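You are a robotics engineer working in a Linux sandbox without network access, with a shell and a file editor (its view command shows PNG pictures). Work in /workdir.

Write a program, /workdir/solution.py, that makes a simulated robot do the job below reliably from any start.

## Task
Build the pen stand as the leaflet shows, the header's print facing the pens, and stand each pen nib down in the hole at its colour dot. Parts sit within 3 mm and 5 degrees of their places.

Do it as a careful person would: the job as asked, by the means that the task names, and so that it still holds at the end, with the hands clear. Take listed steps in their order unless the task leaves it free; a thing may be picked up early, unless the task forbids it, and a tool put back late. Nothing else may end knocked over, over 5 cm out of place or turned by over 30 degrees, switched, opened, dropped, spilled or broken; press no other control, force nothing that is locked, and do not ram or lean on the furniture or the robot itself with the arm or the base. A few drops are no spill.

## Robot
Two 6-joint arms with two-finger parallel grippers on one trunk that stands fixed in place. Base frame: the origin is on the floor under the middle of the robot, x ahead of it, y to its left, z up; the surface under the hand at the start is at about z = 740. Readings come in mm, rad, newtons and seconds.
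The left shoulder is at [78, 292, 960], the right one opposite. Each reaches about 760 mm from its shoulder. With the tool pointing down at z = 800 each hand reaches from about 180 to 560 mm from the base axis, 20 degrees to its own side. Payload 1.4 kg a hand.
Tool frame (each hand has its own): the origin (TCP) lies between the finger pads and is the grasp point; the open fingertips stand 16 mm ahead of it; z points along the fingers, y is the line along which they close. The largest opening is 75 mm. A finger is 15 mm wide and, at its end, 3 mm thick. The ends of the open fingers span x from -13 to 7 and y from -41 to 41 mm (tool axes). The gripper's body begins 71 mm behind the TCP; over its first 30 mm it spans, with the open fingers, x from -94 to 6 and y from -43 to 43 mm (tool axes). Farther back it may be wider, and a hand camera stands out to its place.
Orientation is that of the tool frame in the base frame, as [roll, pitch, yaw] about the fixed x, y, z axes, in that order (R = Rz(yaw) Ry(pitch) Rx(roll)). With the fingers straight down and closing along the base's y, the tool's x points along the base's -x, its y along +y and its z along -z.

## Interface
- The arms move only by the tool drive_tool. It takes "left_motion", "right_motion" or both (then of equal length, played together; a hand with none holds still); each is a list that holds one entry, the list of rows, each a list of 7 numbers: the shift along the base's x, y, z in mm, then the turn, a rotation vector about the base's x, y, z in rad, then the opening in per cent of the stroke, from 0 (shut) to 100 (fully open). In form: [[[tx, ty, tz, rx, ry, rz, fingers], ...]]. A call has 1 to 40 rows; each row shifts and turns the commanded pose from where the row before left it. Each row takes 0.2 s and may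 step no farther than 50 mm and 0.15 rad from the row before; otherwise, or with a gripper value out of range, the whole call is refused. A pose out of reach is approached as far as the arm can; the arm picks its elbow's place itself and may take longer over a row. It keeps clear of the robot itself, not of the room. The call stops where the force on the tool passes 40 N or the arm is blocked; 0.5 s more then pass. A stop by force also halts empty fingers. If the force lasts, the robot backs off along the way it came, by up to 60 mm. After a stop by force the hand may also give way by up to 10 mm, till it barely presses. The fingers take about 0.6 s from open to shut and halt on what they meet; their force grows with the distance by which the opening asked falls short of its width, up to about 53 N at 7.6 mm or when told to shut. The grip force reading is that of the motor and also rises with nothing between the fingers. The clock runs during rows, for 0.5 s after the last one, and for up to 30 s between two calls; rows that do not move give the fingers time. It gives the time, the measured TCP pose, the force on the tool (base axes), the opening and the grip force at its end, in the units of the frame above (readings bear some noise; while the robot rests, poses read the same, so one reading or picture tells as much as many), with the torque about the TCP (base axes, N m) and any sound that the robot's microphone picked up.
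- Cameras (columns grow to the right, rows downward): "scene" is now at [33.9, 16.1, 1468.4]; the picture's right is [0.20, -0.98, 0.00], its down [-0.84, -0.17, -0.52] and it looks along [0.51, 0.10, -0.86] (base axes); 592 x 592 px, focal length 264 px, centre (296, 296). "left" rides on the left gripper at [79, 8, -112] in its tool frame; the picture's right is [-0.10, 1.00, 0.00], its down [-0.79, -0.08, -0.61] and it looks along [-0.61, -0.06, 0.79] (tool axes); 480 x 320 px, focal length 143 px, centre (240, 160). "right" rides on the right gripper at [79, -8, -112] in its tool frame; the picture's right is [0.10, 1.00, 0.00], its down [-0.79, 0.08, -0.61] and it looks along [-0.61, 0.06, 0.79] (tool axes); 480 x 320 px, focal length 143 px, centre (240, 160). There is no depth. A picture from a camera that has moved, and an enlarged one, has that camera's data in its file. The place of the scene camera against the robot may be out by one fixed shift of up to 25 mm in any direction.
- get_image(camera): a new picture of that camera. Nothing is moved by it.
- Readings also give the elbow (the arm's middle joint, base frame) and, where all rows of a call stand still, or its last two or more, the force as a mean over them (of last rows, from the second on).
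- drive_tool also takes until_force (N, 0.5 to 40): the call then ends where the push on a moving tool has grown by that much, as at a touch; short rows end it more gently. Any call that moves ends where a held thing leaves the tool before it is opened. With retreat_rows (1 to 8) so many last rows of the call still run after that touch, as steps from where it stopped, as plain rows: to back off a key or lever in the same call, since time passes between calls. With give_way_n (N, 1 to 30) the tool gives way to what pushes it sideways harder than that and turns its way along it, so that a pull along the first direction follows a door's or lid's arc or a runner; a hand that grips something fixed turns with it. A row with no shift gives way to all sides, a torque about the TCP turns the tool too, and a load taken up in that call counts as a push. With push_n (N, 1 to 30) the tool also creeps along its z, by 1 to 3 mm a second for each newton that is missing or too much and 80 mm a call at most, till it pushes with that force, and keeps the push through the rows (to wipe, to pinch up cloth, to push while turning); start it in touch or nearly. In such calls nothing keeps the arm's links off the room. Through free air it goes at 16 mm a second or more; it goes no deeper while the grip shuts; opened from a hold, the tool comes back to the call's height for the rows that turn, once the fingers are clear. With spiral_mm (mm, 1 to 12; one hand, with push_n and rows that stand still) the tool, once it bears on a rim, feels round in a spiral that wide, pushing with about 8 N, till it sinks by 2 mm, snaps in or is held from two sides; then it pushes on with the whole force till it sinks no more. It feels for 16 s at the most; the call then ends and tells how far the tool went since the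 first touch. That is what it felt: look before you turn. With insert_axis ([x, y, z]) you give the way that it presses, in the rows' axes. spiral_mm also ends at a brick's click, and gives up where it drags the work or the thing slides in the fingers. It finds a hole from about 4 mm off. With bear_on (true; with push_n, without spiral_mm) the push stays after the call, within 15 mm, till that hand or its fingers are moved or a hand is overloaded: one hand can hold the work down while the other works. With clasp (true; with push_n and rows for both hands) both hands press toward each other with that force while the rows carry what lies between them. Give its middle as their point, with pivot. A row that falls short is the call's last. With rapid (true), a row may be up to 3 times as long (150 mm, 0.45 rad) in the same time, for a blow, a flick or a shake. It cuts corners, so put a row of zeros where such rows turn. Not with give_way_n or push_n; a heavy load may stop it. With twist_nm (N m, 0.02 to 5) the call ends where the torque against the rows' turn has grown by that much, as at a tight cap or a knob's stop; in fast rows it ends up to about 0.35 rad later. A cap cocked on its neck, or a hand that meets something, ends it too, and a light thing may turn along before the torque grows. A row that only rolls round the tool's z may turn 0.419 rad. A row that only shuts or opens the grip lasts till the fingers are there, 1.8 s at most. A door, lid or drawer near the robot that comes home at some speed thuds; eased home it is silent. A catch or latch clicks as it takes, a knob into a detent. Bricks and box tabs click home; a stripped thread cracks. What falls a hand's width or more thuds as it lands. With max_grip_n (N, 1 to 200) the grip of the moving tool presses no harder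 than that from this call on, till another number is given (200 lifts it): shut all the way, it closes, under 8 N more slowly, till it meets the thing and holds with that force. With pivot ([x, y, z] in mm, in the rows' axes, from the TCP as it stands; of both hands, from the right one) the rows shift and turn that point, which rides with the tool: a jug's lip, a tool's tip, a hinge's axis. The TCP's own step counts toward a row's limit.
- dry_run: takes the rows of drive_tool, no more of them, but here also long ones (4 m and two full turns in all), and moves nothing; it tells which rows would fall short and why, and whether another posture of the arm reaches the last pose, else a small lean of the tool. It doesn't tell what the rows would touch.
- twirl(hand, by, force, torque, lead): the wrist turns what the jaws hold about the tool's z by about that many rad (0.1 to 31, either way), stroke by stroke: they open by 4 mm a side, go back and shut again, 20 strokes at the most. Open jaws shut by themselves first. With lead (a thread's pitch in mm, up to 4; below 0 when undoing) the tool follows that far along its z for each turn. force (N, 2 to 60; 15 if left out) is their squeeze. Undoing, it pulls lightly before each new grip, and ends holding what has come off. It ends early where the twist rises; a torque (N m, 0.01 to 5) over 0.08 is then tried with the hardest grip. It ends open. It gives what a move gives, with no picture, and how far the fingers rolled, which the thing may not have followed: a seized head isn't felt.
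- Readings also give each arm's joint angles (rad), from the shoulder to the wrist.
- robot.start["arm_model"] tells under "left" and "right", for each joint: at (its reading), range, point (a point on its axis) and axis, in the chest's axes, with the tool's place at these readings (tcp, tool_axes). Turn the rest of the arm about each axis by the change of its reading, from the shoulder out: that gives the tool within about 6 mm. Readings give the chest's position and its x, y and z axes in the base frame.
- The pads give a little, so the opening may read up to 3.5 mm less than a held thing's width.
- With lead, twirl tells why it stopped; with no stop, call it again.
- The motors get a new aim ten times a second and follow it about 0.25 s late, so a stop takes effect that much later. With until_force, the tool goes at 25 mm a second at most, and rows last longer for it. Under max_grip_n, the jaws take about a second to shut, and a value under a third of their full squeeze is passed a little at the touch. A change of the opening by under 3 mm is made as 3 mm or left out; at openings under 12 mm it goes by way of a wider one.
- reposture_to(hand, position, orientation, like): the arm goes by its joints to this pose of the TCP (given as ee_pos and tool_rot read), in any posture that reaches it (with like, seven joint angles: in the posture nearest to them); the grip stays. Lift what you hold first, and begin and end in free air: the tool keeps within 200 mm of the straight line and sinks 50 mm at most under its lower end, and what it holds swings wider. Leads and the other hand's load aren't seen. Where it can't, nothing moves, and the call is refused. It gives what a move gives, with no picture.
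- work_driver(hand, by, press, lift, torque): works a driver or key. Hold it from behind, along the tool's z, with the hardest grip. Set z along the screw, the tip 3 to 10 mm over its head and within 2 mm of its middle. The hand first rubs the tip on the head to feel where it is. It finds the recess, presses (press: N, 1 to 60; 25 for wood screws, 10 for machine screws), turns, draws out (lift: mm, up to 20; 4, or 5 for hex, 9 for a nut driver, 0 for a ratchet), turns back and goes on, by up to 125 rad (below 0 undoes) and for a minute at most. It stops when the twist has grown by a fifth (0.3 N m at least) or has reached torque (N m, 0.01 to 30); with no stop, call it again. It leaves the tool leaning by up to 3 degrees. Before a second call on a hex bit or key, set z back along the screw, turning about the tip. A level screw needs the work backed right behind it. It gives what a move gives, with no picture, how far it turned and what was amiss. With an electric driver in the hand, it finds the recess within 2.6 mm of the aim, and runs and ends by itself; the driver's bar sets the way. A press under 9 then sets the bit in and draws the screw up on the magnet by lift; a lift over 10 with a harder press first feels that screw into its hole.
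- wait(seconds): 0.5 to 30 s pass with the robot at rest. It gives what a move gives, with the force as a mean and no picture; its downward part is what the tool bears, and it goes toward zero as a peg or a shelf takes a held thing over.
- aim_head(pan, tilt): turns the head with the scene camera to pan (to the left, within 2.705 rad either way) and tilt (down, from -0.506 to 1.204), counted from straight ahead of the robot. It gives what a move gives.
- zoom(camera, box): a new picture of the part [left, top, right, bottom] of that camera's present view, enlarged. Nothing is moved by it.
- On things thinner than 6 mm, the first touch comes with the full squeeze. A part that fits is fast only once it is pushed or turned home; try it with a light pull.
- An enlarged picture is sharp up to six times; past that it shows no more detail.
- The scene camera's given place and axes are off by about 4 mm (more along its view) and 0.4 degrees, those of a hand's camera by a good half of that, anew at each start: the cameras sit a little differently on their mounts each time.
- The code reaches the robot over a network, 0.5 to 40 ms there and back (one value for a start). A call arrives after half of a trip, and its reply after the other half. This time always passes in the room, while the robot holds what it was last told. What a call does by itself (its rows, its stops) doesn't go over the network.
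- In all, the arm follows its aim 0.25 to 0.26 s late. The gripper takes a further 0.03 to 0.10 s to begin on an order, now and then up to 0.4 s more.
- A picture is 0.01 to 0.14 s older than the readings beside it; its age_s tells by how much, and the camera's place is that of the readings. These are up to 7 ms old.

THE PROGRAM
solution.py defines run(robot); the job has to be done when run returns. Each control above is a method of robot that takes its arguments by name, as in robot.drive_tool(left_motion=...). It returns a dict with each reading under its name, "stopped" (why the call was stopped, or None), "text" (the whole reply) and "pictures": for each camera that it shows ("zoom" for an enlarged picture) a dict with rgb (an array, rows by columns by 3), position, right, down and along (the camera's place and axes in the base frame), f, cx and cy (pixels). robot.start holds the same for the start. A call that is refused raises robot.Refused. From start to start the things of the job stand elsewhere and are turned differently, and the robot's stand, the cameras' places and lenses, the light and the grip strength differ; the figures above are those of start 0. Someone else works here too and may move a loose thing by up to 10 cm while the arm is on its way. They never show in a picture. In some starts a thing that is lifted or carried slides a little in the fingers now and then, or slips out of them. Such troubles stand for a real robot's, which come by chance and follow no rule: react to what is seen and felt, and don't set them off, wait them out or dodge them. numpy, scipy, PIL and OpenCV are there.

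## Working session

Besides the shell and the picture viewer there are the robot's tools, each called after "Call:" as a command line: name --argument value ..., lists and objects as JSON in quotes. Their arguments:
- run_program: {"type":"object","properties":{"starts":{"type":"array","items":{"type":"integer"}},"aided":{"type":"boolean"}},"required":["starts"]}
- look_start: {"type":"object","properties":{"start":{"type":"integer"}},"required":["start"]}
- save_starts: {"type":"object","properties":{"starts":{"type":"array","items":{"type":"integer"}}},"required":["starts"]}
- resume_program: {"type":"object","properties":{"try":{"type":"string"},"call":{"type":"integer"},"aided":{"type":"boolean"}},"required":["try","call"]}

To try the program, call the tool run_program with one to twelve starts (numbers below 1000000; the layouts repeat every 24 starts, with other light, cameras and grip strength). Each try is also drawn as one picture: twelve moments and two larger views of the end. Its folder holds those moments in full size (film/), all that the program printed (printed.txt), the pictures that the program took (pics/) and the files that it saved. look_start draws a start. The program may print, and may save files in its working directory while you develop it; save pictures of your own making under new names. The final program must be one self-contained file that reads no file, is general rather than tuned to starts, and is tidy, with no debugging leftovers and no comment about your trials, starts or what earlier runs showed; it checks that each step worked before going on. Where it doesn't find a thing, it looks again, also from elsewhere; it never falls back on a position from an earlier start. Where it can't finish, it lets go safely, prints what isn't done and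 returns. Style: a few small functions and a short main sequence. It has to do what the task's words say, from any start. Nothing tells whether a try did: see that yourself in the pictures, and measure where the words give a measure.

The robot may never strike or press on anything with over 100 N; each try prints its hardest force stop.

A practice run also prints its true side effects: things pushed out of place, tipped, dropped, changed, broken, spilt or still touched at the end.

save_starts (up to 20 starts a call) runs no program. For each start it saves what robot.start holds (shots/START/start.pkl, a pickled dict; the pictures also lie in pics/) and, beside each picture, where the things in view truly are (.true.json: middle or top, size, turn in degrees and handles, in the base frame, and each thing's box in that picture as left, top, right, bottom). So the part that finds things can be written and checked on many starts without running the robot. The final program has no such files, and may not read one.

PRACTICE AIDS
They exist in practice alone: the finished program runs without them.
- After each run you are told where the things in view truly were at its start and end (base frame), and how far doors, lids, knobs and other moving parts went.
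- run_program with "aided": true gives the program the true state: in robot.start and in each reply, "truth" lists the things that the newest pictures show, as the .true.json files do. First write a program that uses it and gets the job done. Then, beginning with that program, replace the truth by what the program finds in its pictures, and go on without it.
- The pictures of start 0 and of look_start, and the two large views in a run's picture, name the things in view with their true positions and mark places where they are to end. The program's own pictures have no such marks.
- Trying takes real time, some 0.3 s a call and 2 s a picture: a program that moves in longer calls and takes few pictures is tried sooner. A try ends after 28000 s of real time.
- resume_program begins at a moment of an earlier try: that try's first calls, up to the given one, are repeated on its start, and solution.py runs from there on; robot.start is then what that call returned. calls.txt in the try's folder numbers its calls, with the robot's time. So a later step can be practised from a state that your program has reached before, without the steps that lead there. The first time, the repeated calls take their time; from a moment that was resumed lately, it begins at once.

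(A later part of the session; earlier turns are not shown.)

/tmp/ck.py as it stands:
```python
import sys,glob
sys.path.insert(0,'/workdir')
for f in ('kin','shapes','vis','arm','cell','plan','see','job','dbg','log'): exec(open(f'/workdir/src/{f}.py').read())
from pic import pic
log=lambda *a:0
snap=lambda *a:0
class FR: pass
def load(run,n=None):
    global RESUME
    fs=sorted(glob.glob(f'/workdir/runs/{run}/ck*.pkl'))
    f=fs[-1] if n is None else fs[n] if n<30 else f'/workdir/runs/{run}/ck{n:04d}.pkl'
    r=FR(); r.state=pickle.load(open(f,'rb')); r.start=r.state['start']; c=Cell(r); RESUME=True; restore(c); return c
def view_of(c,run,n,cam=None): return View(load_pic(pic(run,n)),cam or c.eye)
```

View /tmp/v.png

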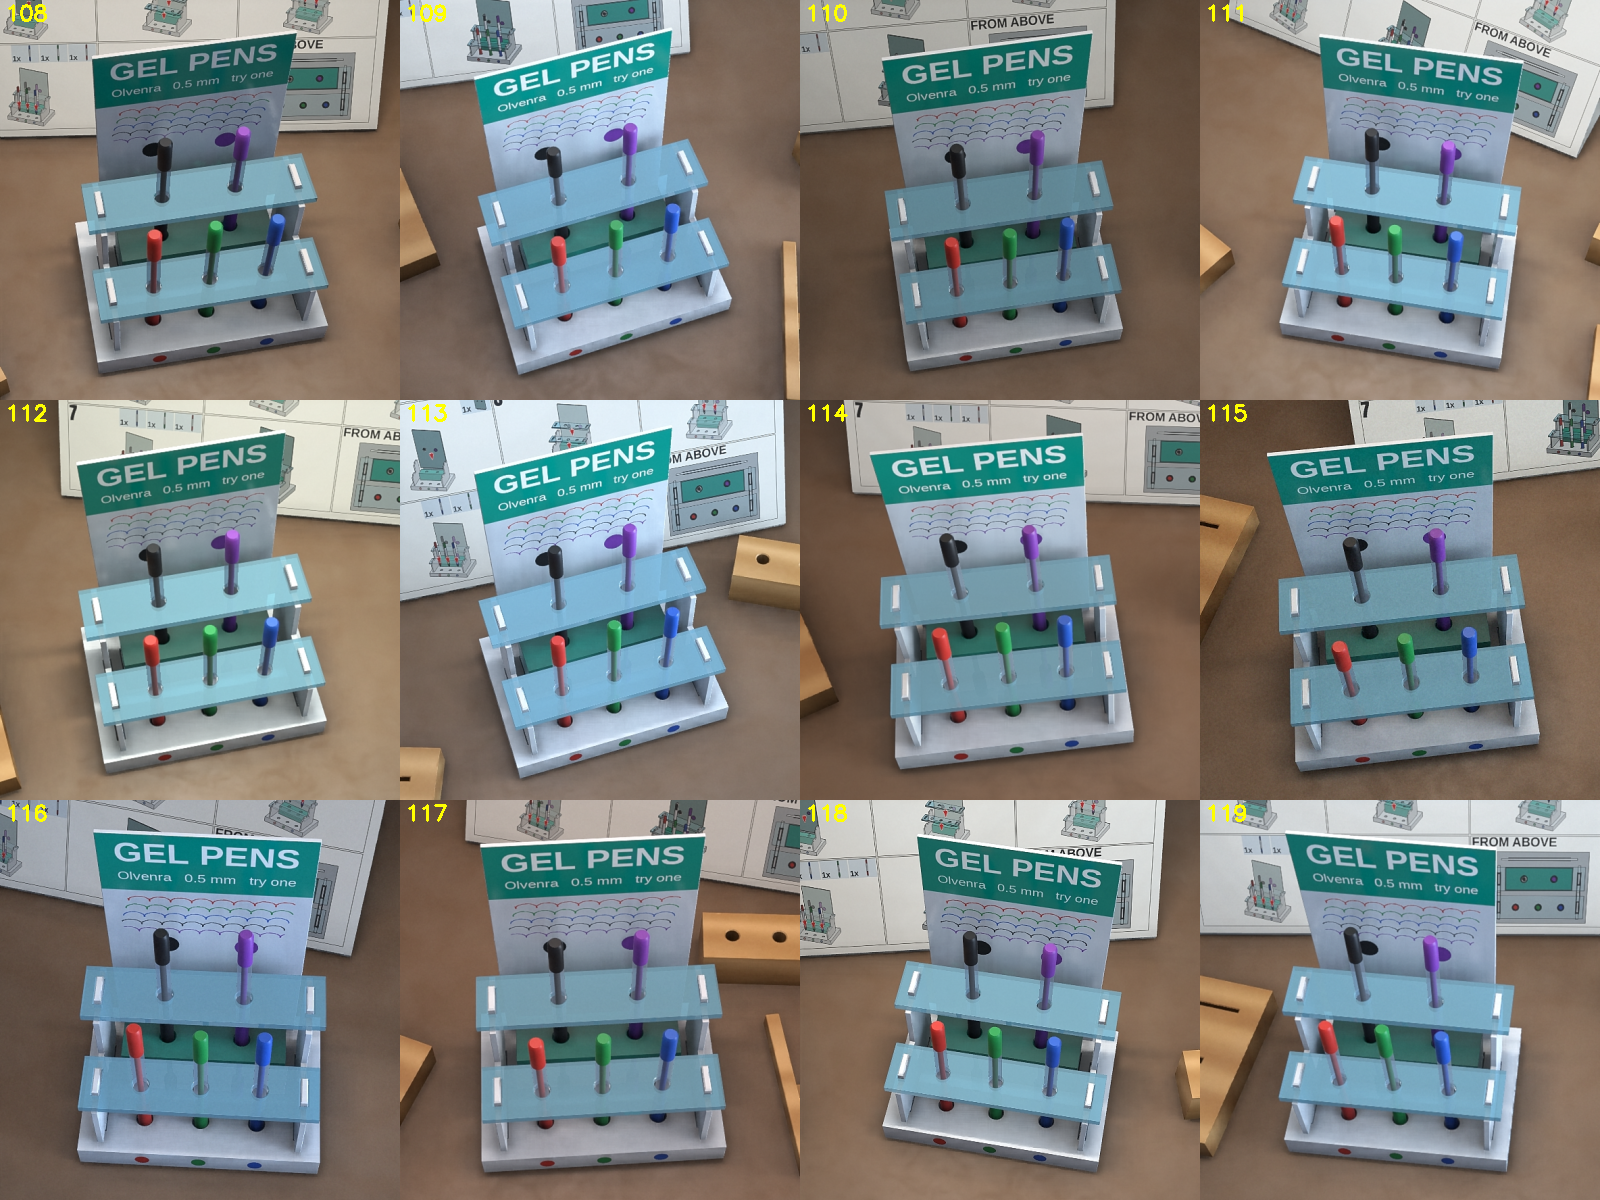

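Call:
run_program --starts '[120,121,122,123,124,125,126,127,128,129,130,131]'

```text
start 120: the program ran to its end; ended at 1066 s after 642 calls; force stops 0; side effects: none; picture: runs/043_start120/film.png
truly, at the start (base frame, mm): pen stand base middle [452.0, 101.0, 751.0], turned -83.0 degrees; side panel middle [326.0, 426.0, 809.0], turned -6.0 degrees; side panel middle [380.0, 418.0, 809.0], turned 174.0 degrees; header board middle [446.0, 420.0, 871.0], turned -96.0 degrees; step block middle [299.0, 158.0, 763.0], turned -114.0 degrees; three-hole plate middle [345.0, -119.0, 757.0], turned -96.0 degrees; two-hole plate middle [265.0, -111.0, 757.0], turned -96.0 degrees; stick pen middle [522.0, -119.0, 820.0], turned -113.0 degrees; stick pen middle [506.0, -158.0, 820.0], turned -113.0 degrees; stick pen middle [490.0, -196.0, 820.0], turned -113.0 degrees; stick pen middle [473.0, -235.0, 820.0], turned -113.0 degrees; stick pen middle [457.0, -274.0, 820.0], turned -113.0 degrees; slotted block middle [386.0, 427.0, 753.0], turned -96.0 degrees; plate rest middle [305.0, -115.0, 747.0], turned -96.0 degrees; pen block middle [490.0, -195.0, 760.0], turned -113.0 degrees
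truly, at the end (base frame, mm): pen stand base middle [444.0, 150.0, 751.0], turned -84.0 degrees; side panel middle [443.0, 70.0, 805.0], turned -84.0 degrees; side panel middle [427.0, 229.0, 805.0], turned -84.0 degrees; header board middle [500.0, 156.0, 867.0], turned -84.0 degrees; step block middle [462.0, 152.0, 779.0], turned -85.0 degrees; three-hole plate middle [406.0, 146.0, 815.0], turned -85.0 degrees; two-hole plate middle [461.0, 152.0, 857.0], turned -84.0 degrees; stick pen middle [459.0, 182.0, 858.0], turned -85.0 degrees; stick pen middle [410.0, 100.0, 818.0], turned -70.0 degrees; stick pen middle [402.0, 191.0, 818.0], turned -71.0 degrees; stick pen middle [464.0, 122.0, 858.0], turned -70.0 degrees; stick pen middle [406.0, 146.0, 818.0], turned -55.0 degrees; slotted block middle [386.0, 424.0, 753.0], turned -115.0 degrees
The pen stand is built and filled.

start 121: the program ran to its end; ended at 1015 s after 634 calls; force stops 0; side effects: none; picture: runs/043_start121/film.png
truly, at the start (base frame, mm): pen stand base middle [458.0, 37.0, 751.0], turned -44.0 degrees; side panel middle [362.0, 300.0, 809.0], turned -9.0 degrees; side panel middle [416.0, 290.0, 809.0], turned 171.0 degrees; header board middle [482.0, 289.0, 871.0], turned -99.0 degrees; step block middle [287.0, -64.0, 763.0], turned 101.0 degrees; three-hole plate middle [385.0, -282.0, 757.0], turned -91.0 degrees; two-hole plate middle [305.0, -280.0, 757.0], turned -91.0 degrees; stick pen middle [562.0, -133.0, 820.0], turned -105.0 degrees; stick pen middle [551.0, -173.0, 820.0], turned -105.0 degrees; stick pen middle [541.0, -214.0, 820.0], turned -105.0 degrees; stick pen middle [530.0, -255.0, 820.0], turned -105.0 degrees; stick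 pen middle [519.0, -295.0, 820.0], turned -105.0 degrees; plate rest middle [345.0, -281.0, 747.0], turned -91.0 degrees; slotted block middle [422.0, 298.0, 753.0], turned -99.0 degrees; pen block middle [541.0, -212.0, 760.0], turned -105.0 degrees
truly, at the end (base frame, mm): pen stand base middle [410.0, 23.0, 751.0], turned -85.0 degrees; side panel middle [408.0, -57.0, 805.0], turned -85.0 degrees; side panel middle [393.0, 102.0, 805.0], turned -85.0 degrees; header board middle [466.0, 29.0, 867.0], turned -85.0 degrees; step block middle [428.0, 25.0, 779.0], turned 95.0 degrees; three-hole plate middle [372.0, 20.0, 815.0], turned -85.0 degrees; two-hole plate middle [428.0, 24.0, 857.0], turned -85.0 degrees; stick pen middle [424.0, 55.0, 858.0], turned -85.0 degrees; stick pen middle [376.0, -27.0, 818.0], turned -70.0 degrees; stick pen middle [368.0, 65.0, 818.0], turned -70.0 degrees; stick pen middle [431.0, -5.0, 858.0], turned -70.0 degrees; stick pen middle [372.0, 19.0, 818.0], turned -55.0 degrees; plate rest middle [345.0, -281.0, 747.0], turned -91.0 degrees; slotted block middle [422.0, 297.0, 753.0], turned -99.0 degrees
Taking stock, as the left hand stopped: stopped in row 5 (left hand): the held thing left the tool; the commanded pose is now the measured one.
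The pen stand is built and filled.

start 122: the program ran to its end; ended at 1056 s after 652 calls; force stops 0; side effects: none; picture: runs/043_start122/film.png
truly, at the start (base frame, mm): pen stand base middle [412.0, -5.0, 751.0], turned -180.0 degrees; side panel middle [302.0, 327.0, 809.0], turned -3.0 degrees; side panel middle [357.0, 322.0, 809.0], turned 177.0 degrees; header board middle [423.0, 327.0, 871.0], turned -93.0 degrees; step block middle [344.0, 173.0, 763.0], turned -3.0 degrees; three-hole plate middle [389.0, -247.0, 757.0], turned -108.0 degrees; two-hole plate middle [313.0, -222.0, 757.0], turned -108.0 degrees; stick pen middle [504.0, -161.0, 820.0], turned -92.0 degrees; stick pen middle [502.0, -203.0, 820.0], turned -92.0 degrees; stick pen middle [500.0, -245.0, 820.0], turned -92.0 degrees; stick pen middle [498.0, -287.0, 820.0], turned -92.0 degrees; stick pen middle [497.0, -329.0, 820.0], turned -92.0 degrees; plate rest middle [351.0, -234.0, 747.0], turned -108.0 degrees; pen block middle [500.0, -243.0, 760.0], turned -92.0 degrees; slotted block middle [362.0, 331.0, 753.0], turned -93.0 degrees
truly, at the end (base frame, mm): pen stand base middle [419.0, 37.0, 751.0], turned -84.0 degrees; side panel middle [417.0, -44.0, 805.0], turned -84.0 degrees; side panel middle [401.0, 115.0, 805.0], turned -84.0 degrees; header board middle [474.0, 42.0, 867.0], turned -84.0 degrees; step block middle [437.0, 38.0, 779.0], turned -84.0 degrees; three-hole plate middle [380.0, 33.0, 815.0], turned -84.0 degrees; two-hole plate middle [436.0, 39.0, 857.0], turned -84.0 degrees; stick pen middle [432.0, 68.0, 858.0], turned -54.0 degrees; stick pen middle [384.0, -13.0, 818.0], turned -54.0 degrees; stick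 pen middle [376.0, 78.0, 818.0], turned -39.0 degrees; stick pen middle [439.0, 9.0, 858.0], turned -39.0 degrees; stick pen middle [381.0, 33.0, 818.0], turned -39.0 degrees; slotted block middle [363.0, 330.0, 753.0], turned -74.0 degrees; plate rest middle [351.0, -234.0, 747.0], turned -108.0 degrees
The pen stand is built and filled.

start 123: the program ran to its end; ended at 1386 s after 853 calls; force stops 0; side effects: none; picture: runs/043_start123/film.png
truly, at the start (base frame, mm): pen stand base middle [496.0, 68.0, 751.0], turned 180.0 degrees; side panel middle [301.0, 269.0, 809.0], turned 9.0 degrees; side panel middle [356.0, 275.0, 809.0], turned -171.0 degrees; header board middle [419.0, 294.0, 871.0], turned -81.0 degrees; step block middle [335.0, -100.0, 763.0], turned -179.0 degrees; three-hole plate middle [392.0, -257.0, 757.0], turned -79.0 degrees; two-hole plate middle [314.0, -272.0, 757.0], turned -79.0 degrees; stick pen middle [553.0, -204.0, 820.0], turned -103.0 degrees; stick pen middle [544.0, -245.0, 820.0], turned -103.0 degrees; stick pen middle [534.0, -286.0, 820.0], turned -103.0 degrees; stick pen middle [524.0, -327.0, 820.0], turned -103.0 degrees; stick pen middle [514.0, -368.0, 820.0], turned -103.0 degrees; plate rest middle [353.0, -264.0, 747.0], turned -79.0 degrees; slotted block middle [360.0, 285.0, 753.0], turned -81.0 degrees; pen block middle [534.0, -284.0, 760.0], turned -103.0 degrees
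truly, at the end (base frame, mm): pen stand base middle [387.0, 40.0, 751.0], turned -78.0 degrees; side panel middle [394.0, -41.0, 805.0], turned -79.0 degrees; side panel middle [362.0, 116.0, 805.0], turned -79.0 degrees; header board middle [442.0, 51.0, 867.0], turned -78.0 degrees; step block middle [405.0, 43.0, 779.0], turned 102.0 degrees; three-hole plate middle [350.0, 32.0, 815.0], turned -78.0 degrees; two-hole plate middle [405.0, 43.0, 857.0], turned -78.0 degrees; stick pen middle [399.0, 72.0, 858.0], turned -67.0 degrees; stick pen middle [359.0, -13.0, 818.0], turned -64.0 degrees; stick pen middle [341.0, 77.0, 818.0], turned -48.0 degrees; stick pen middle [411.0, 14.0, 858.0], turned -48.0 degrees; stick pen middle [350.0, 32.0, 818.0], turned -48.0 degrees; slotted block middle [366.0, 285.0, 753.0], turned -76.0 degrees; plate rest middle [353.0, -264.0, 747.0], turned -79.0 degrees
Taking stock, as the header does not go in.
Taking stock, as the header does not go in.
The pen stand is built and filled.

start 124: the program ran to its end; ended at 994 s after 640 calls; force stops 0; side effects: none; picture: runs/043_start124/film.png
truly, at the start (base frame, mm): pen stand base middle [504.0, -13.0, 751.0], turned 77.0 degrees; side panel middle [406.0, 282.0, 809.0], turned 20.0 degrees; side panel middle [459.0, 298.0, 809.0], turned -160.0 degrees; header board middle [518.0, 329.0, 871.0], turned -70.0 degrees; step block middle [334.0, 91.0, 763.0], turned 94.0 degrees; three-hole plate middle [400.0, -233.0, 757.0], turned -88.0 degrees; two-hole plate middle [320.0, -236.0, 757.0], turned -88.0 degrees; stick pen middle [490.0, -204.0, 820.0], turned -92.0 degrees; stick pen middle [489.0, -246.0, 820.0], turned -92.0 degrees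; stick pen middle [488.0, -288.0, 820.0], turned -92.0 degrees; stick pen middle [486.0, -330.0, 820.0], turned -92.0 degrees; stick pen middle [485.0, -372.0, 820.0], turned -92.0 degrees; plate rest middle [360.0, -234.0, 747.0], turned -88.0 degrees; pen block middle [487.0, -286.0, 760.0], turned -92.0 degrees; slotted block middle [461.0, 308.0, 753.0], turned -70.0 degrees
truly, at the end (base frame, mm): pen stand base middle [480.0, 40.0, 751.0], turned -67.0 degrees; side panel middle [503.0, -37.0, 805.0], turned -67.0 degrees; side panel middle [440.0, 110.0, 805.0], turned -67.0 degrees; header board middle [531.0, 63.0, 867.0], turned -67.0 degrees; step block middle [496.0, 47.0, 779.0], turned 113.0 degrees; three-hole plate middle [445.0, 25.0, 815.0], turned 113.0 degrees; two-hole plate middle [496.0, 48.0, 857.0], turned -67.0 degrees; stick pen middle [484.0, 75.0, 858.0], turned -36.0 degrees; stick pen middle [462.0, -18.0, 818.0], turned -52.0 degrees; stick pen middle [427.0, 67.0, 818.0], turned -37.0 degrees; stick pen middle [508.0, 21.0, 858.0], turned -52.0 degrees; stick pen middle [444.0, 25.0, 818.0], turned -37.0 degrees; plate rest middle [360.0, -235.0, 747.0], turned -88.0 degrees; slotted block middle [462.0, 310.0, 753.0], turned -52.0 degrees; pen block middle [486.0, -287.0, 760.0], turned -92.0 degrees
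The pen stand is built and filled.

start 125: the program ran to its end; ended at 955 s after 595 calls; force stops 0; side effects: none; picture: runs/043_start125/film.png
truly, at the start (base frame, mm): pen stand base middle [487.0, -47.0, 751.0], turned -70.0 degrees; side panel middle [424.0, 179.0, 809.0], turned 33.0 degrees; side panel middle [472.0, 207.0, 809.0], turned -147.0 degrees; header board middle [522.0, 251.0, 871.0], turned -57.0 degrees; step block middle [303.0, -5.0, 763.0], turned 140.0 degrees; three-hole plate middle [397.0, -358.0, 757.0], turned -87.0 degrees; two-hole plate middle [318.0, -363.0, 757.0], turned -87.0 degrees; stick pen middle [569.0, -309.0, 820.0], turned -104.0 degrees; stick pen middle [559.0, -349.0, 820.0], turned -104.0 degrees; stick pen middle [548.0, -390.0, 820.0], turned -104.0 degrees; stick pen middle [538.0, -431.0, 820.0], turned -104.0 degrees; stick pen middle [528.0, -472.0, 820.0], turned -104.0 degrees; plate rest middle [357.0, -361.0, 747.0], turned -87.0 degrees; slotted block middle [471.0, 218.0, 753.0], turned -57.0 degrees; pen block middle [549.0, -388.0, 760.0], turned -104.0 degrees
truly, at the end (base frame, mm): pen stand base middle [320.0, -35.0, 751.0], turned -76.0 degrees; side panel middle [332.0, -115.0, 805.0], turned -75.0 degrees; side panel middle [292.0, 40.0, 805.0], turned -75.0 degrees; header board middle [374.0, -21.0, 867.0], turned -76.0 degrees; step block middle [338.0, -31.0, 779.0], turned 104.0 degrees; three-hole plate middle [284.0, -45.0, 815.0], turned -76.0 degrees; two-hole plate middle [338.0, -30.0, 857.0], turned -76.0 degrees; stick pen middle [331.0, -2.0, 858.0], turned -61.0 degrees; stick pen middle [295.0, -89.0, 818.0], turned -46.0 degrees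; stick pen middle [273.0, 0.0, 818.0], turned -30.0 degrees; stick pen middle [345.0, -60.0, 858.0], turned -46.0 degrees; stick pen middle [284.0, -45.0, 818.0], turned -31.0 degrees; plate rest middle [357.0, -361.0, 747.0], turned -87.0 degrees; short ruler middle [353.0, 753.0, 842.0], turned 84.0 degrees; long ruler middle [458.0, 737.0, 867.0], turned -96.0 degrees; violet ruler middle [363.0, 842.0, 848.0], turned -96.0 degrees
The pen stand is built and filled.

start 126: the program ran to its end; ended at 1138 s after 690 calls; force stops 0; side effects: none; picture: runs/043_start126/film.png
truly, at the start (base frame, mm): pen stand base middle [290.0, 200.0, 751.0], turned 1.0 degrees; side panel middle [268.0, 411.0, 809.0], turned 5.0 degrees; side panel middle [323.0, 413.0, 809.0], turned -175.0 degrees; header board middle [387.0, 427.0, 871.0], turned -85.0 degrees; step block middle [376.0, 44.0, 763.0], turned 70.0 degrees; three-hole plate middle [356.0, -139.0, 757.0], turned -88.0 degrees; two-hole plate middle [276.0, -142.0, 757.0], turned -88.0 degrees; stick pen middle [476.0, -85.0, 820.0], turned -89.0 degrees; stick pen middle [477.0, -127.0, 820.0], turned -89.0 degrees; stick pen middle [477.0, -169.0, 820.0], turned -89.0 degrees; stick pen middle [478.0, -211.0, 820.0], turned -89.0 degrees; stick pen middle [479.0, -253.0, 820.0], turned -89.0 degrees; pen block middle [477.0, -168.0, 760.0], turned -89.0 degrees; plate rest middle [316.0, -141.0, 747.0], turned -88.0 degrees; slotted block middle [327.0, 423.0, 753.0], turned -85.0 degrees; leaflet middle [659.0, 15.0, 873.0], turned -98.0 degrees
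truly, at the end (base frame, mm): pen stand base middle [405.0, 124.0, 751.0], turned -85.0 degrees; side panel middle [404.0, 43.0, 805.0], turned -85.0 degrees; side panel middle [388.0, 203.0, 805.0], turned -85.0 degrees; header board middle [460.0, 129.0, 867.0], turned -85.0 degrees; step block middle [423.0, 125.0, 779.0], turned 95.0 degrees; three-hole plate middle [367.0, 120.0, 815.0], turned -85.0 degrees; two-hole plate middle [423.0, 125.0, 857.0], turned -85.0 degrees; stick pen middle [419.0, 155.0, 858.0], turned -70.0 degrees; stick pen middle [372.0, 74.0, 818.0], turned -55.0 degrees; stick pen middle [363.0, 166.0, 818.0], turned -55.0 degrees; stick pen middle [426.0, 95.0, 858.0], turned -54.0 degrees; stick pen middle [368.0, 120.0, 818.0], turned -40.0 degrees; slotted block middle [328.0, 421.0, 753.0], turned -104.0 degrees
The pen stand is built and filled.

start 127: the program ran to its end; ended at 1356 s after 822 calls; force stops 0; side effects: none; picture: runs/043_start127/film.png
truly, at the start (base frame, mm): pen stand base middle [462.0, 41.0, 751.0], turned 82.0 degrees; side panel middle [455.0, 262.0, 809.0], turned 8.0 degrees; side panel middle [510.0, 267.0, 809.0], turned -172.0 degrees; header board middle [574.0, 285.0, 871.0], turned -82.0 degrees; step block middle [304.0, -26.0, 763.0], turned -73.0 degrees; three-hole plate middle [415.0, -290.0, 757.0], turned -76.0 degrees; two-hole plate middle [337.0, -309.0, 757.0], turned -76.0 degrees; stick pen middle [528.0, -174.0, 820.0], turned -94.0 degrees; stick pen middle [525.0, -216.0, 820.0], turned -94.0 degrees; stick pen middle [522.0, -258.0, 820.0], turned -94.0 degrees; stick pen middle [520.0, -300.0, 820.0], turned -94.0 degrees; stick pen middle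 [517.0, -342.0, 820.0], turned -94.0 degrees; plate rest middle [376.0, -300.0, 747.0], turned -76.0 degrees; slotted block middle [514.0, 277.0, 753.0], turned -82.0 degrees; pen block middle [522.0, -256.0, 760.0], turned -94.0 degrees
truly, at the end (base frame, mm): pen stand base middle [417.0, 37.0, 751.0], turned -85.0 degrees; side panel middle [415.0, -44.0, 805.0], turned -85.0 degrees; side panel middle [400.0, 116.0, 805.0], turned -85.0 degrees; header board middle [473.0, 42.0, 867.0], turned -85.0 degrees; step block middle [435.0, 39.0, 779.0], turned -85.0 degrees; three-hole plate middle [379.0, 34.0, 815.0], turned -85.0 degrees; two-hole plate middle [434.0, 38.0, 857.0], turned -84.0 degrees; stick pen middle [431.0, 67.0, 858.0], turned -55.0 degrees; stick pen middle [382.0, -11.0, 818.0], turned -55.0 degrees; stick pen middle [374.0, 80.0, 818.0], turned -40.0 degrees; stick pen middle [437.0, 8.0, 858.0], turned -55.0 degrees; stick pen middle [378.0, 35.0, 818.0], turned -39.0 degrees; plate rest middle [376.0, -300.0, 747.0], turned -76.0 degrees
The pen stand is built and filled.

start 128: the program ran to its end; ended at 976 s after 612 calls; force stops 0; side effects: none; picture: runs/043_start128/film.png
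truly, at the start (base frame, mm): pen stand base middle [508.0, 53.0, 751.0], turned 70.0 degrees; side panel middle [421.0, 319.0, 809.0], turned -12.0 degrees; side panel middle [475.0, 306.0, 809.0], turned 168.0 degrees; header board middle [541.0, 301.0, 871.0], turned -102.0 degrees; step block middle [301.0, 231.0, 763.0], turned 69.0 degrees; three-hole plate middle [402.0, -247.0, 757.0], turned -117.0 degrees; two-hole plate middle [331.0, -211.0, 757.0], turned -117.0 degrees; stick pen middle [580.0, -150.0, 820.0], turned -103.0 degrees; stick pen middle [571.0, -191.0, 820.0], turned -103.0 degrees; stick pen middle [561.0, -232.0, 820.0], turned -103.0 degrees; stick pen middle [552.0, -273.0, 820.0], turned -103.0 degrees; stick pen middle [542.0, -314.0, 820.0], turned -103.0 degrees; plate rest middle [367.0, -229.0, 747.0], turned -117.0 degrees; slotted block middle [482.0, 314.0, 753.0], turned -102.0 degrees; pen block middle [562.0, -231.0, 760.0], turned -103.0 degrees
truly, at the end (base frame, mm): pen stand base middle [401.0, 49.0, 751.0], turned -94.0 degrees; side panel middle [388.0, -31.0, 805.0], turned -93.0 degrees; side panel middle [398.0, 129.0, 805.0], turned -94.0 degrees; header board middle [457.0, 45.0, 867.0], turned -94.0 degrees; step block middle [420.0, 47.0, 779.0], turned 86.0 degrees; three-hole plate middle [364.0, 51.0, 815.0], turned -94.0 degrees; two-hole plate middle [419.0, 48.0, 857.0], turned -93.0 degrees; stick pen middle [422.0, 77.0, 858.0], turned -64.0 degrees; stick pen middle [360.0, 4.0, 818.0], turned -64.0 degrees; stick pen middle [366.0, 96.0, 818.0], turned -64.0 degrees; stick pen middle [418.0, 18.0, 858.0], turned -64.0 degrees; stick pen middle [364.0, 51.0, 818.0], turned -49.0 degrees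; plate rest middle [367.0, -229.0, 747.0], turned -117.0 degrees; slotted block middle [481.0, 313.0, 753.0], turned -103.0 degrees
The pen stand is built and filled.

start 129: the program ran to its end; ended at 1149 s after 714 calls; force stops 0; side effects: none; picture: runs/043_start129/film.png
truly, at the start (base frame, mm): pen stand base middle [506.0, 41.0, 751.0], turned -116.0 degrees; side panel middle [402.0, 345.0, 809.0], turned 10.0 degrees; side panel middle [457.0, 352.0, 809.0], turned -170.0 degrees; header board middle [520.0, 373.0, 871.0], turned -80.0 degrees; step block middle [315.0, 142.0, 763.0], turned -12.0 degrees; three-hole plate middle [399.0, -250.0, 757.0], turned -97.0 degrees; two-hole plate middle [320.0, -240.0, 757.0], turned -97.0 degrees; stick pen middle [521.0, -138.0, 820.0], turned -100.0 degrees; stick pen middle [514.0, -180.0, 820.0], turned -100.0 degrees; stick pen middle [507.0, -221.0, 820.0], turned -100.0 degrees; stick pen middle [500.0, -263.0, 820.0], turned -100.0 degrees; stick pen middle [493.0, -304.0, 820.0], turned -100.0 degrees; plate rest middle [360.0, -245.0, 747.0], turned -97.0 degrees; slotted block middle [460.0, 362.0, 753.0], turned -80.0 degrees; pen block middle [507.0, -219.0, 760.0], turned -100.0 degrees
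truly, at the end (base frame, mm): pen stand base middle [483.0, 75.0, 751.0], turned -84.0 degrees; side panel middle [482.0, -5.0, 805.0], turned -84.0 degrees; side panel middle [466.0, 154.0, 805.0], turned -84.0 degrees; header board middle [539.0, 80.0, 867.0], turned -84.0 degrees; step block middle [501.0, 77.0, 779.0], turned -84.0 degrees; three-hole plate middle [445.0, 72.0, 815.0], turned -84.0 degrees; two-hole plate middle [500.0, 76.0, 857.0], turned -84.0 degrees; stick pen middle [497.0, 106.0, 858.0], turned -70.0 degrees; stick pen middle [449.0, 25.0, 818.0], turned -70.0 degrees; stick pen middle [441.0, 118.0, 818.0], turned -54.0 degrees; stick pen middle [504.0, 47.0, 858.0], turned -55.0 degrees; stick pen middle [445.0, 71.0, 818.0], turned -55.0 degrees; slotted block middle [463.0, 362.0, 753.0], turned -61.0 degrees; plate rest middle [360.0, -245.0, 747.0], turned -97.0 degrees
The pen stand is built and filled.

start 130: the program ran to its end; ended at 1039 s after 626 calls; force stops 0; side effects: none; picture: runs/043_start130/film.png
truly, at the start (base frame, mm): pen stand base middle [418.0, -4.0, 751.0], turned -158.0 degrees; side panel middle [289.0, 284.0, 809.0], turned -16.0 degrees; side panel middle [341.0, 267.0, 809.0], turned 164.0 degrees; header board middle [406.0, 257.0, 871.0], turned -106.0 degrees; step block middle [239.0, -42.0, 763.0], turned 113.0 degrees; three-hole plate middle [354.0, -290.0, 757.0], turned -99.0 degrees; two-hole plate middle [275.0, -277.0, 757.0], turned -99.0 degrees; stick pen middle [457.0, -267.0, 820.0], turned -74.0 degrees; stick pen middle [469.0, -308.0, 820.0], turned -74.0 degrees; stick pen middle [480.0, -348.0, 820.0], turned -74.0 degrees; stick pen middle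 [492.0, -389.0, 820.0], turned -74.0 degrees; stick pen middle [503.0, -429.0, 820.0], turned -74.0 degrees; plate rest middle [315.0, -284.0, 747.0], turned -99.0 degrees; slotted block middle [348.0, 274.0, 753.0], turned -106.0 degrees; pen block middle [480.0, -347.0, 760.0], turned -74.0 degrees
truly, at the end (base frame, mm): pen stand base middle [409.0, -11.0, 751.0], turned -84.0 degrees; side panel middle [407.0, -92.0, 805.0], turned -84.0 degrees; side panel middle [391.0, 67.0, 805.0], turned -84.0 degrees; header board middle [464.0, -5.0, 867.0], turned -84.0 degrees; step block middle [427.0, -10.0, 779.0], turned 96.0 degrees; three-hole plate middle [370.0, -15.0, 815.0], turned -84.0 degrees; two-hole plate middle [426.0, -10.0, 857.0], turned -84.0 degrees; stick pen middle [422.0, 20.0, 858.0], turned -25.0 degrees; stick pen middle [374.0, -61.0, 818.0], turned -39.0 degrees; stick pen middle [366.0, 31.0, 818.0], turned -23.0 degrees; stick pen middle [429.0, -39.0, 858.0], turned -24.0 degrees; stick pen middle [369.0, -15.0, 818.0], turned -9.0 degrees; plate rest middle [315.0, -284.0, 747.0], turned -99.0 degrees; slotted block middle [348.0, 274.0, 753.0], turned -106.0 degrees; short ruler middle [303.0, 803.0, 842.0], turned 84.0 degrees; long ruler middle [408.0, 787.0, 867.0], turned -96.0 degrees
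The pen stand is built and filled.

start 131: the program ran to its end; ended at 1027 s after 630 calls; force stops 0; side effects: none; picture: runs/043_start131/film.png
truly, at the start (base frame, mm): pen stand base middle [366.0, 75.0, 751.0], turned -21.0 degrees; side panel middle [278.0, 358.0, 809.0], turned 1.0 degrees; side panel middle [333.0, 357.0, 809.0], turned -179.0 degrees; header board middle [399.0, 368.0, 871.0], turned -89.0 degrees; step block middle [530.0, 47.0, 763.0], turned -94.0 degrees; three-hole plate middle [341.0, -184.0, 757.0], turned -95.0 degrees; two-hole plate middle [261.0, -177.0, 757.0], turned -95.0 degrees; stick pen middle [469.0, -120.0, 820.0], turned -78.0 degrees; stick pen middle [477.0, -161.0, 820.0], turned -78.0 degrees; stick pen middle [486.0, -202.0, 820.0], turned -78.0 degrees; stick pen middle [494.0, -243.0, 820.0], turned -78.0 degrees; stick pen middle [503.0, -284.0, 820.0], turned -78.0 degrees; slotted block middle [338.0, 366.0, 753.0], turned -89.0 degrees; plate rest middle [301.0, -181.0, 747.0], turned -95.0 degrees; pen block middle [485.0, -200.0, 760.0], turned -78.0 degrees; leaflet middle [698.0, 177.0, 873.0], turned -84.0 degrees
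truly, at the end (base frame, mm): pen stand base middle [399.0, 94.0, 751.0], turned -84.0 degrees; side panel middle [399.0, 13.0, 805.0], turned -84.0 degrees; side panel middle [382.0, 172.0, 805.0], turned -84.0 degrees; header board middle [455.0, 100.0, 867.0], turned -84.0 degrees; step block middle [418.0, 95.0, 779.0], turned -84.0 degrees; three-hole plate middle [361.0, 89.0, 815.0], turned -84.0 degrees; two-hole plate middle [417.0, 95.0, 857.0], turned -84.0 degrees; stick pen middle [413.0, 125.0, 858.0], turned -53.0 degrees; stick pen middle [365.0, 43.0, 818.0], turned -39.0 degrees; stick pen middle [357.0, 135.0, 818.0], turned -24.0 degrees; stick pen middle [419.0, 65.0, 858.0], turned -24.0 degrees; stick pen middle [362.0, 88.0, 818.0], turned -23.0 degrees; slotted block middle [338.0, 365.0, 753.0], turned -89.0 degrees; plate rest middle [301.0, -181.0, 747.0], turned -95.0 degrees
Taking stock, as the left hand stopped: row 4 (row 4: the arm would meet the other arm; short by 14.0 mm and 0.035 rad).
The pen stand is built and filled.
```

```bash
cd /workdir; cmp solution.py /tmp/final_v1.py && echo same; cat /tmp/t44.py; python3 /tmp/t44.py 043; ls; ls tries 2>/dev/null | tail -30
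```

```text
same
import cv2,glob,numpy as np,sys
ims=[]
for r in sorted(glob.glob(f'/workdir/runs/{sys.argv[1]}_start*')):
    fs=sorted(glob.glob(r+'/pics/*zoom.png'),key=lambda f:int(f.split('/')[-1].split('_')[0]))
    im=cv2.resize(cv2.imread(fs[-4]),(400,400),interpolation=cv2.INTER_AREA); cv2.putText(im,r.split('start')[1],(5,20),0,0.7,(0,255,255),2); ims.append(im)
while len(ims)%4: ims.append(ims[0]*0)
cv2.imwrite('/tmp/v.png',np.vstack([np.hstack(ims[i:i+4]) for i in range(0,len(ims),4)]))
__pycache__
build.py
fitkin.py
inhand.py
leaf.pkl
lk.py
mont.py
pic.py
pics
resume.py
runs
shots
solution.py
src
start0
tab.py
tab.txt
```

View /tmp/v.png

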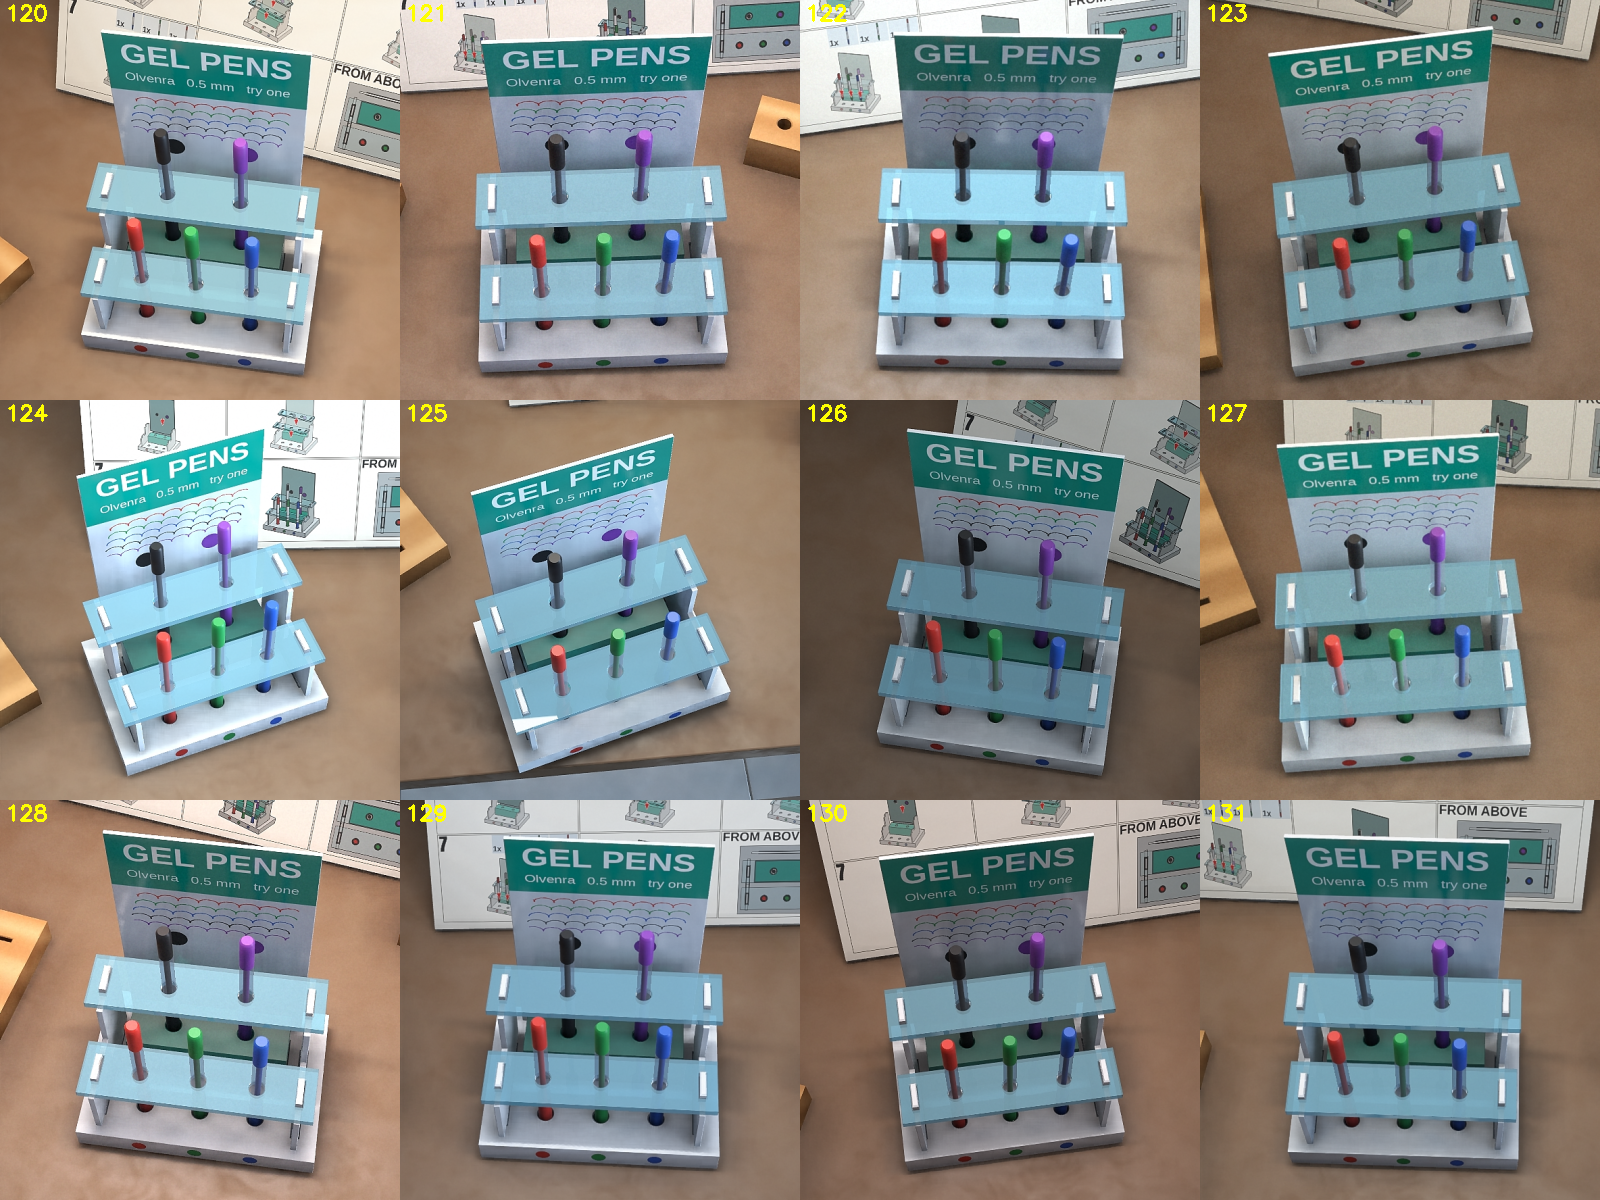

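```bash
cd /workdir; ls runs | tail -14; ls runs/043_start123; cat runs/043_start123/printed.txt; ls /tmp/t4*.py; grep -n "def run" -A45 solution.py | tail -70
```

```text
042_start118
042_start119
043_start120
043_start121
043_start122
043_start123
043_start124
043_start125
043_start126
043_start127
043_start128
043_start129
043_start130
043_start131
calls.txt
film
film.png
pics
printed.txt
solution.py
Taking stock, as the header does not go in.
Taking stock, as the header does not go in.
The pen stand is built and filled.
/tmp/t4.py
/tmp/t40.py
/tmp/t41.py
/tmp/t42.py
/tmp/t43.py
/tmp/t44.py
1895:def run(robot):
1896-    cell = Cell(robot)
1897-    attempts = collections.Counter()
1898-    while attempts[len(missing(cell))] < 6:
1899-        attempts[len(missing(cell))] += 1
1900-        try:
1901-            build(cell)
1902-            if not missing(cell) and lean(cell) < 2.6:
1903-                return print('The pen stand is built and filled.')
1904-        except (Trouble, robot.Refused) as trouble:
1905-            print(f'Taking stock, as {trouble}.')
1906-    give_up(cell)
```

```bash
cd /workdir; for f in /tmp/t41.py /tmp/t42.py /tmp/t43.py; do echo "== $f"; head -c 3500 $f; done; ls -lt /tmp/*.py /tmp/*.txt | head; ls runs/043_start123/film | head -30; tail -3 runs/043_start123/calls.txt; cat tab.py | head -60
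```

```text
== /tmp/t41.py
exec(open('/tmp/ck.py').read())
import glob,os
CB=Shape(CROSSBAR).at(np.eye(4))
runs=sorted(glob.glob('/workdir/runs/036_*'))+sorted(glob.glob('/workdir/runs/03[0-3]_*'))
for r in runs:
    run=os.path.basename(r)
    if len(glob.glob(r+'/ck*.pkl'))<3: continue
    try: c=load(run,2)
    except Exception as e: print(run,'ERR',e); continue
    if c.block.parent is c.base: continue
    out=[]
    for n,p in zip(range(40),transfers(c,c.block,c.block.place)):
        f,pa,l=p.arm.solids(p.arm.joints(c.block.T@p.before),p.openings[0])
        f2,pa2,l2=p.arm.solids(p.arm.joints(c.block.T@p.before@back(BACK)),p.openings[0])
        out.append((round(min(gap(pa,CB,60),gap(pa2,CB,60))),round(p.ease,2)))
    print(run,np.round(c.block.T[:2,3]),out[:1],'best',max(out,default=None),'first roomy',next(((i,o) for i,o in enumerate(out) if o[0]>=27),None))
== /tmp/t42.py
exec(open('/tmp/ck.py').read())
c=load('041_start100',214)
e,T=plan_rack(c); print(e,p6(T),p6(c.rack.T),p6(c.rack.home)); p=plan_transfer(c,c.header,c.header.place); print(p and p.ease)
w=plan_glide(c,c.rack,T); print(w is not None and len(w)); print(w is not None and plan_stroke(c,c.rack,w))
for d in (0,28):
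  for a in (19,-19):
    G=flat(c.rack.home[0,3]-d,c.rack.home[1,3],yaw_of(c.rack.home)+np.radians(a)); w=plan_glide(c,c.rack,G); s=w is not None and plan_stroke(c,c.rack,w)
    with supposing(c):
        c.rack.local=G; p=plan_transfer(c,c.header,c.header.place)
    print(d,a,w is not None and len(w), s and s[2], p and p.ease)
== /tmp/t43.py
import numpy as np
E={108:[(459,-81,-83),(459,-162),(441,-3),(515,-75),(477,-79),(420,-86),(476,-80),(472,-50),(425,-132),(416,-40),(479,-110),(421,-86)],
109:[(400,-29,-75),(411,-109),(371,46),(454,-14),(417,-25),(363,-39),(417,-24),(408,5),(375,-84),(352,5),(425,-54),(363,-39)],
110:[(420,-30,-84),(420,-111),(404,48),(476,-24),(438,-28),(383,-34),(438,-28),(434,2),(389,-80),(378,11),(442,-59),(383,-34)],
111:[(437,121,-85),(435,41),(421,200),(493,126),(455,123),(399,118),(455,123),(452,152),(403,72),(394,164),(457,93),(398,118)],
112:[(434,-38,-84),(434,-118),(416,41),(489,-31),(452,-36),(396,-42),(451,-35),(447,-5),(400,-88),(391,3),(454,-65),(396,-42)],
113:[(439,-101,-85),(436,-181),(423,-22),(494,-96),(456,-99),(401,-104),(456,-99),(453,-69),(404,-150),(397,-58),(459,-129),(401,-104)],
114:[(463,72,-84),(461,-9),(445,150),(517,77),(480,73),(424,67),(480,74),(476,104),(428,21),(419,112),(482,44),(424,67)],
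115:[(376,62,-83),(376,-19),(357,140),(431,69),(394,64),(337,57),(393,64),(390,93),(342,12),(331,103),(397,34),(337,57)],
116:[(425,78,-84),(425,-2),(407,157),(481,85),(443,80),(388,74),(443,80),(440,110),(393,28),(383,120),(447,51),(387,73)],
117:[(420,8,-84),(419,-73),(403,87),(476,14),(438,9),(382,4),(437,9),(434,39),(386,-42),(376,50),(441,-21),(381,4)],
118:[(451,60,-93),(436,-19),(446,140),(506,56),(468,59),(412,62),(468,58),(470,89),(409,16),(414,108),(466,28),(412,62)],
119:[(458,92,-94),(444,13),(454,173),(514,89),(476,92),(420,96),(476,92),(479,122),(417,51),(424,141),(474,62),(421,96)]}
N=np.array([(80,-9),(-80,-9),(0,56),(0,18),(0,-38),(0,18),(-30,18),(46,-38),(-46,-38),(30,18),(0,-38)])
for s,e in E.items():
    x,y,a=e[0]; a=np.radians(a); R=np.array([[np.cos(a),-np.sin(a)],[np.sin(a),np.cos(a)]])
    print(s,np.round(np.linalg.norm((np.array(e[1:])-(x,y))@R-N,axis=1),1))
-rw-r--r-- 1 agent agent   487 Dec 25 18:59 /tmp/t44.py
-rw-r--r-- 1 agent agent  1824 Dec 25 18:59 /tmp/t43.py
-rw-r--r-- 1 agent agent 89271 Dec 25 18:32 /tmp/final_v1.py
-rw-r--r-- 1 agent agent   641 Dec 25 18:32 /tmp/t42.py
-rw-r--r-- 1 agent agent   719 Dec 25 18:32 /tmp/e2.py
-rw-r--r-- 1 agent agent    57 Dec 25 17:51 /tmp/x7.py
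-rw-r--r-- 1 agent agent  3220 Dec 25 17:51 /tmp/e1.py
-rw-r--r-- 1 agent agent   854 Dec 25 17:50 /tmp/t41.py
-rw-r--r-- 1 agent agent  1382 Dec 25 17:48 /tmp/x6.py
-rw-r--r-- 1 agent agent   476 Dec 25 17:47 /tmp/t40.py
00_0s.png
01_43s.png
02_97s.png
03_147s.png
04_210s.png
05_334s.png
06_463s.png
07_709s.png
08_832s.png
09_982s.png
10_1215s.png
11_1386s.png
851 1385.4 s zoom
852 1385.6 s zoom
853 1385.7 s zoom
import json,pickle
for s in range(24):
    T={}
    for c in ('scene','left','right'):
        for t in json.load(open(f'shots/{s}/pics/000_{c}.true.json'))['things']:
            T[(t['name'],tuple(t['centre']))]=t
    d=pickle.load(open(f'shots/{s}/start.pkl','rb'))
    print('==',s,d['left_ee_pos'],d['right_ee_pos'],d['head pan, tilt'],d['pictures']['scene']['position'],d['pictures']['scene']['f'],d['pictures']['left']['f'])
    for k in sorted(T):
        t=T[k]
        print('   ',t['name'],t['centre'],t['size'],t['yaw'],t['tilt'],t['foot_top_z'])
```

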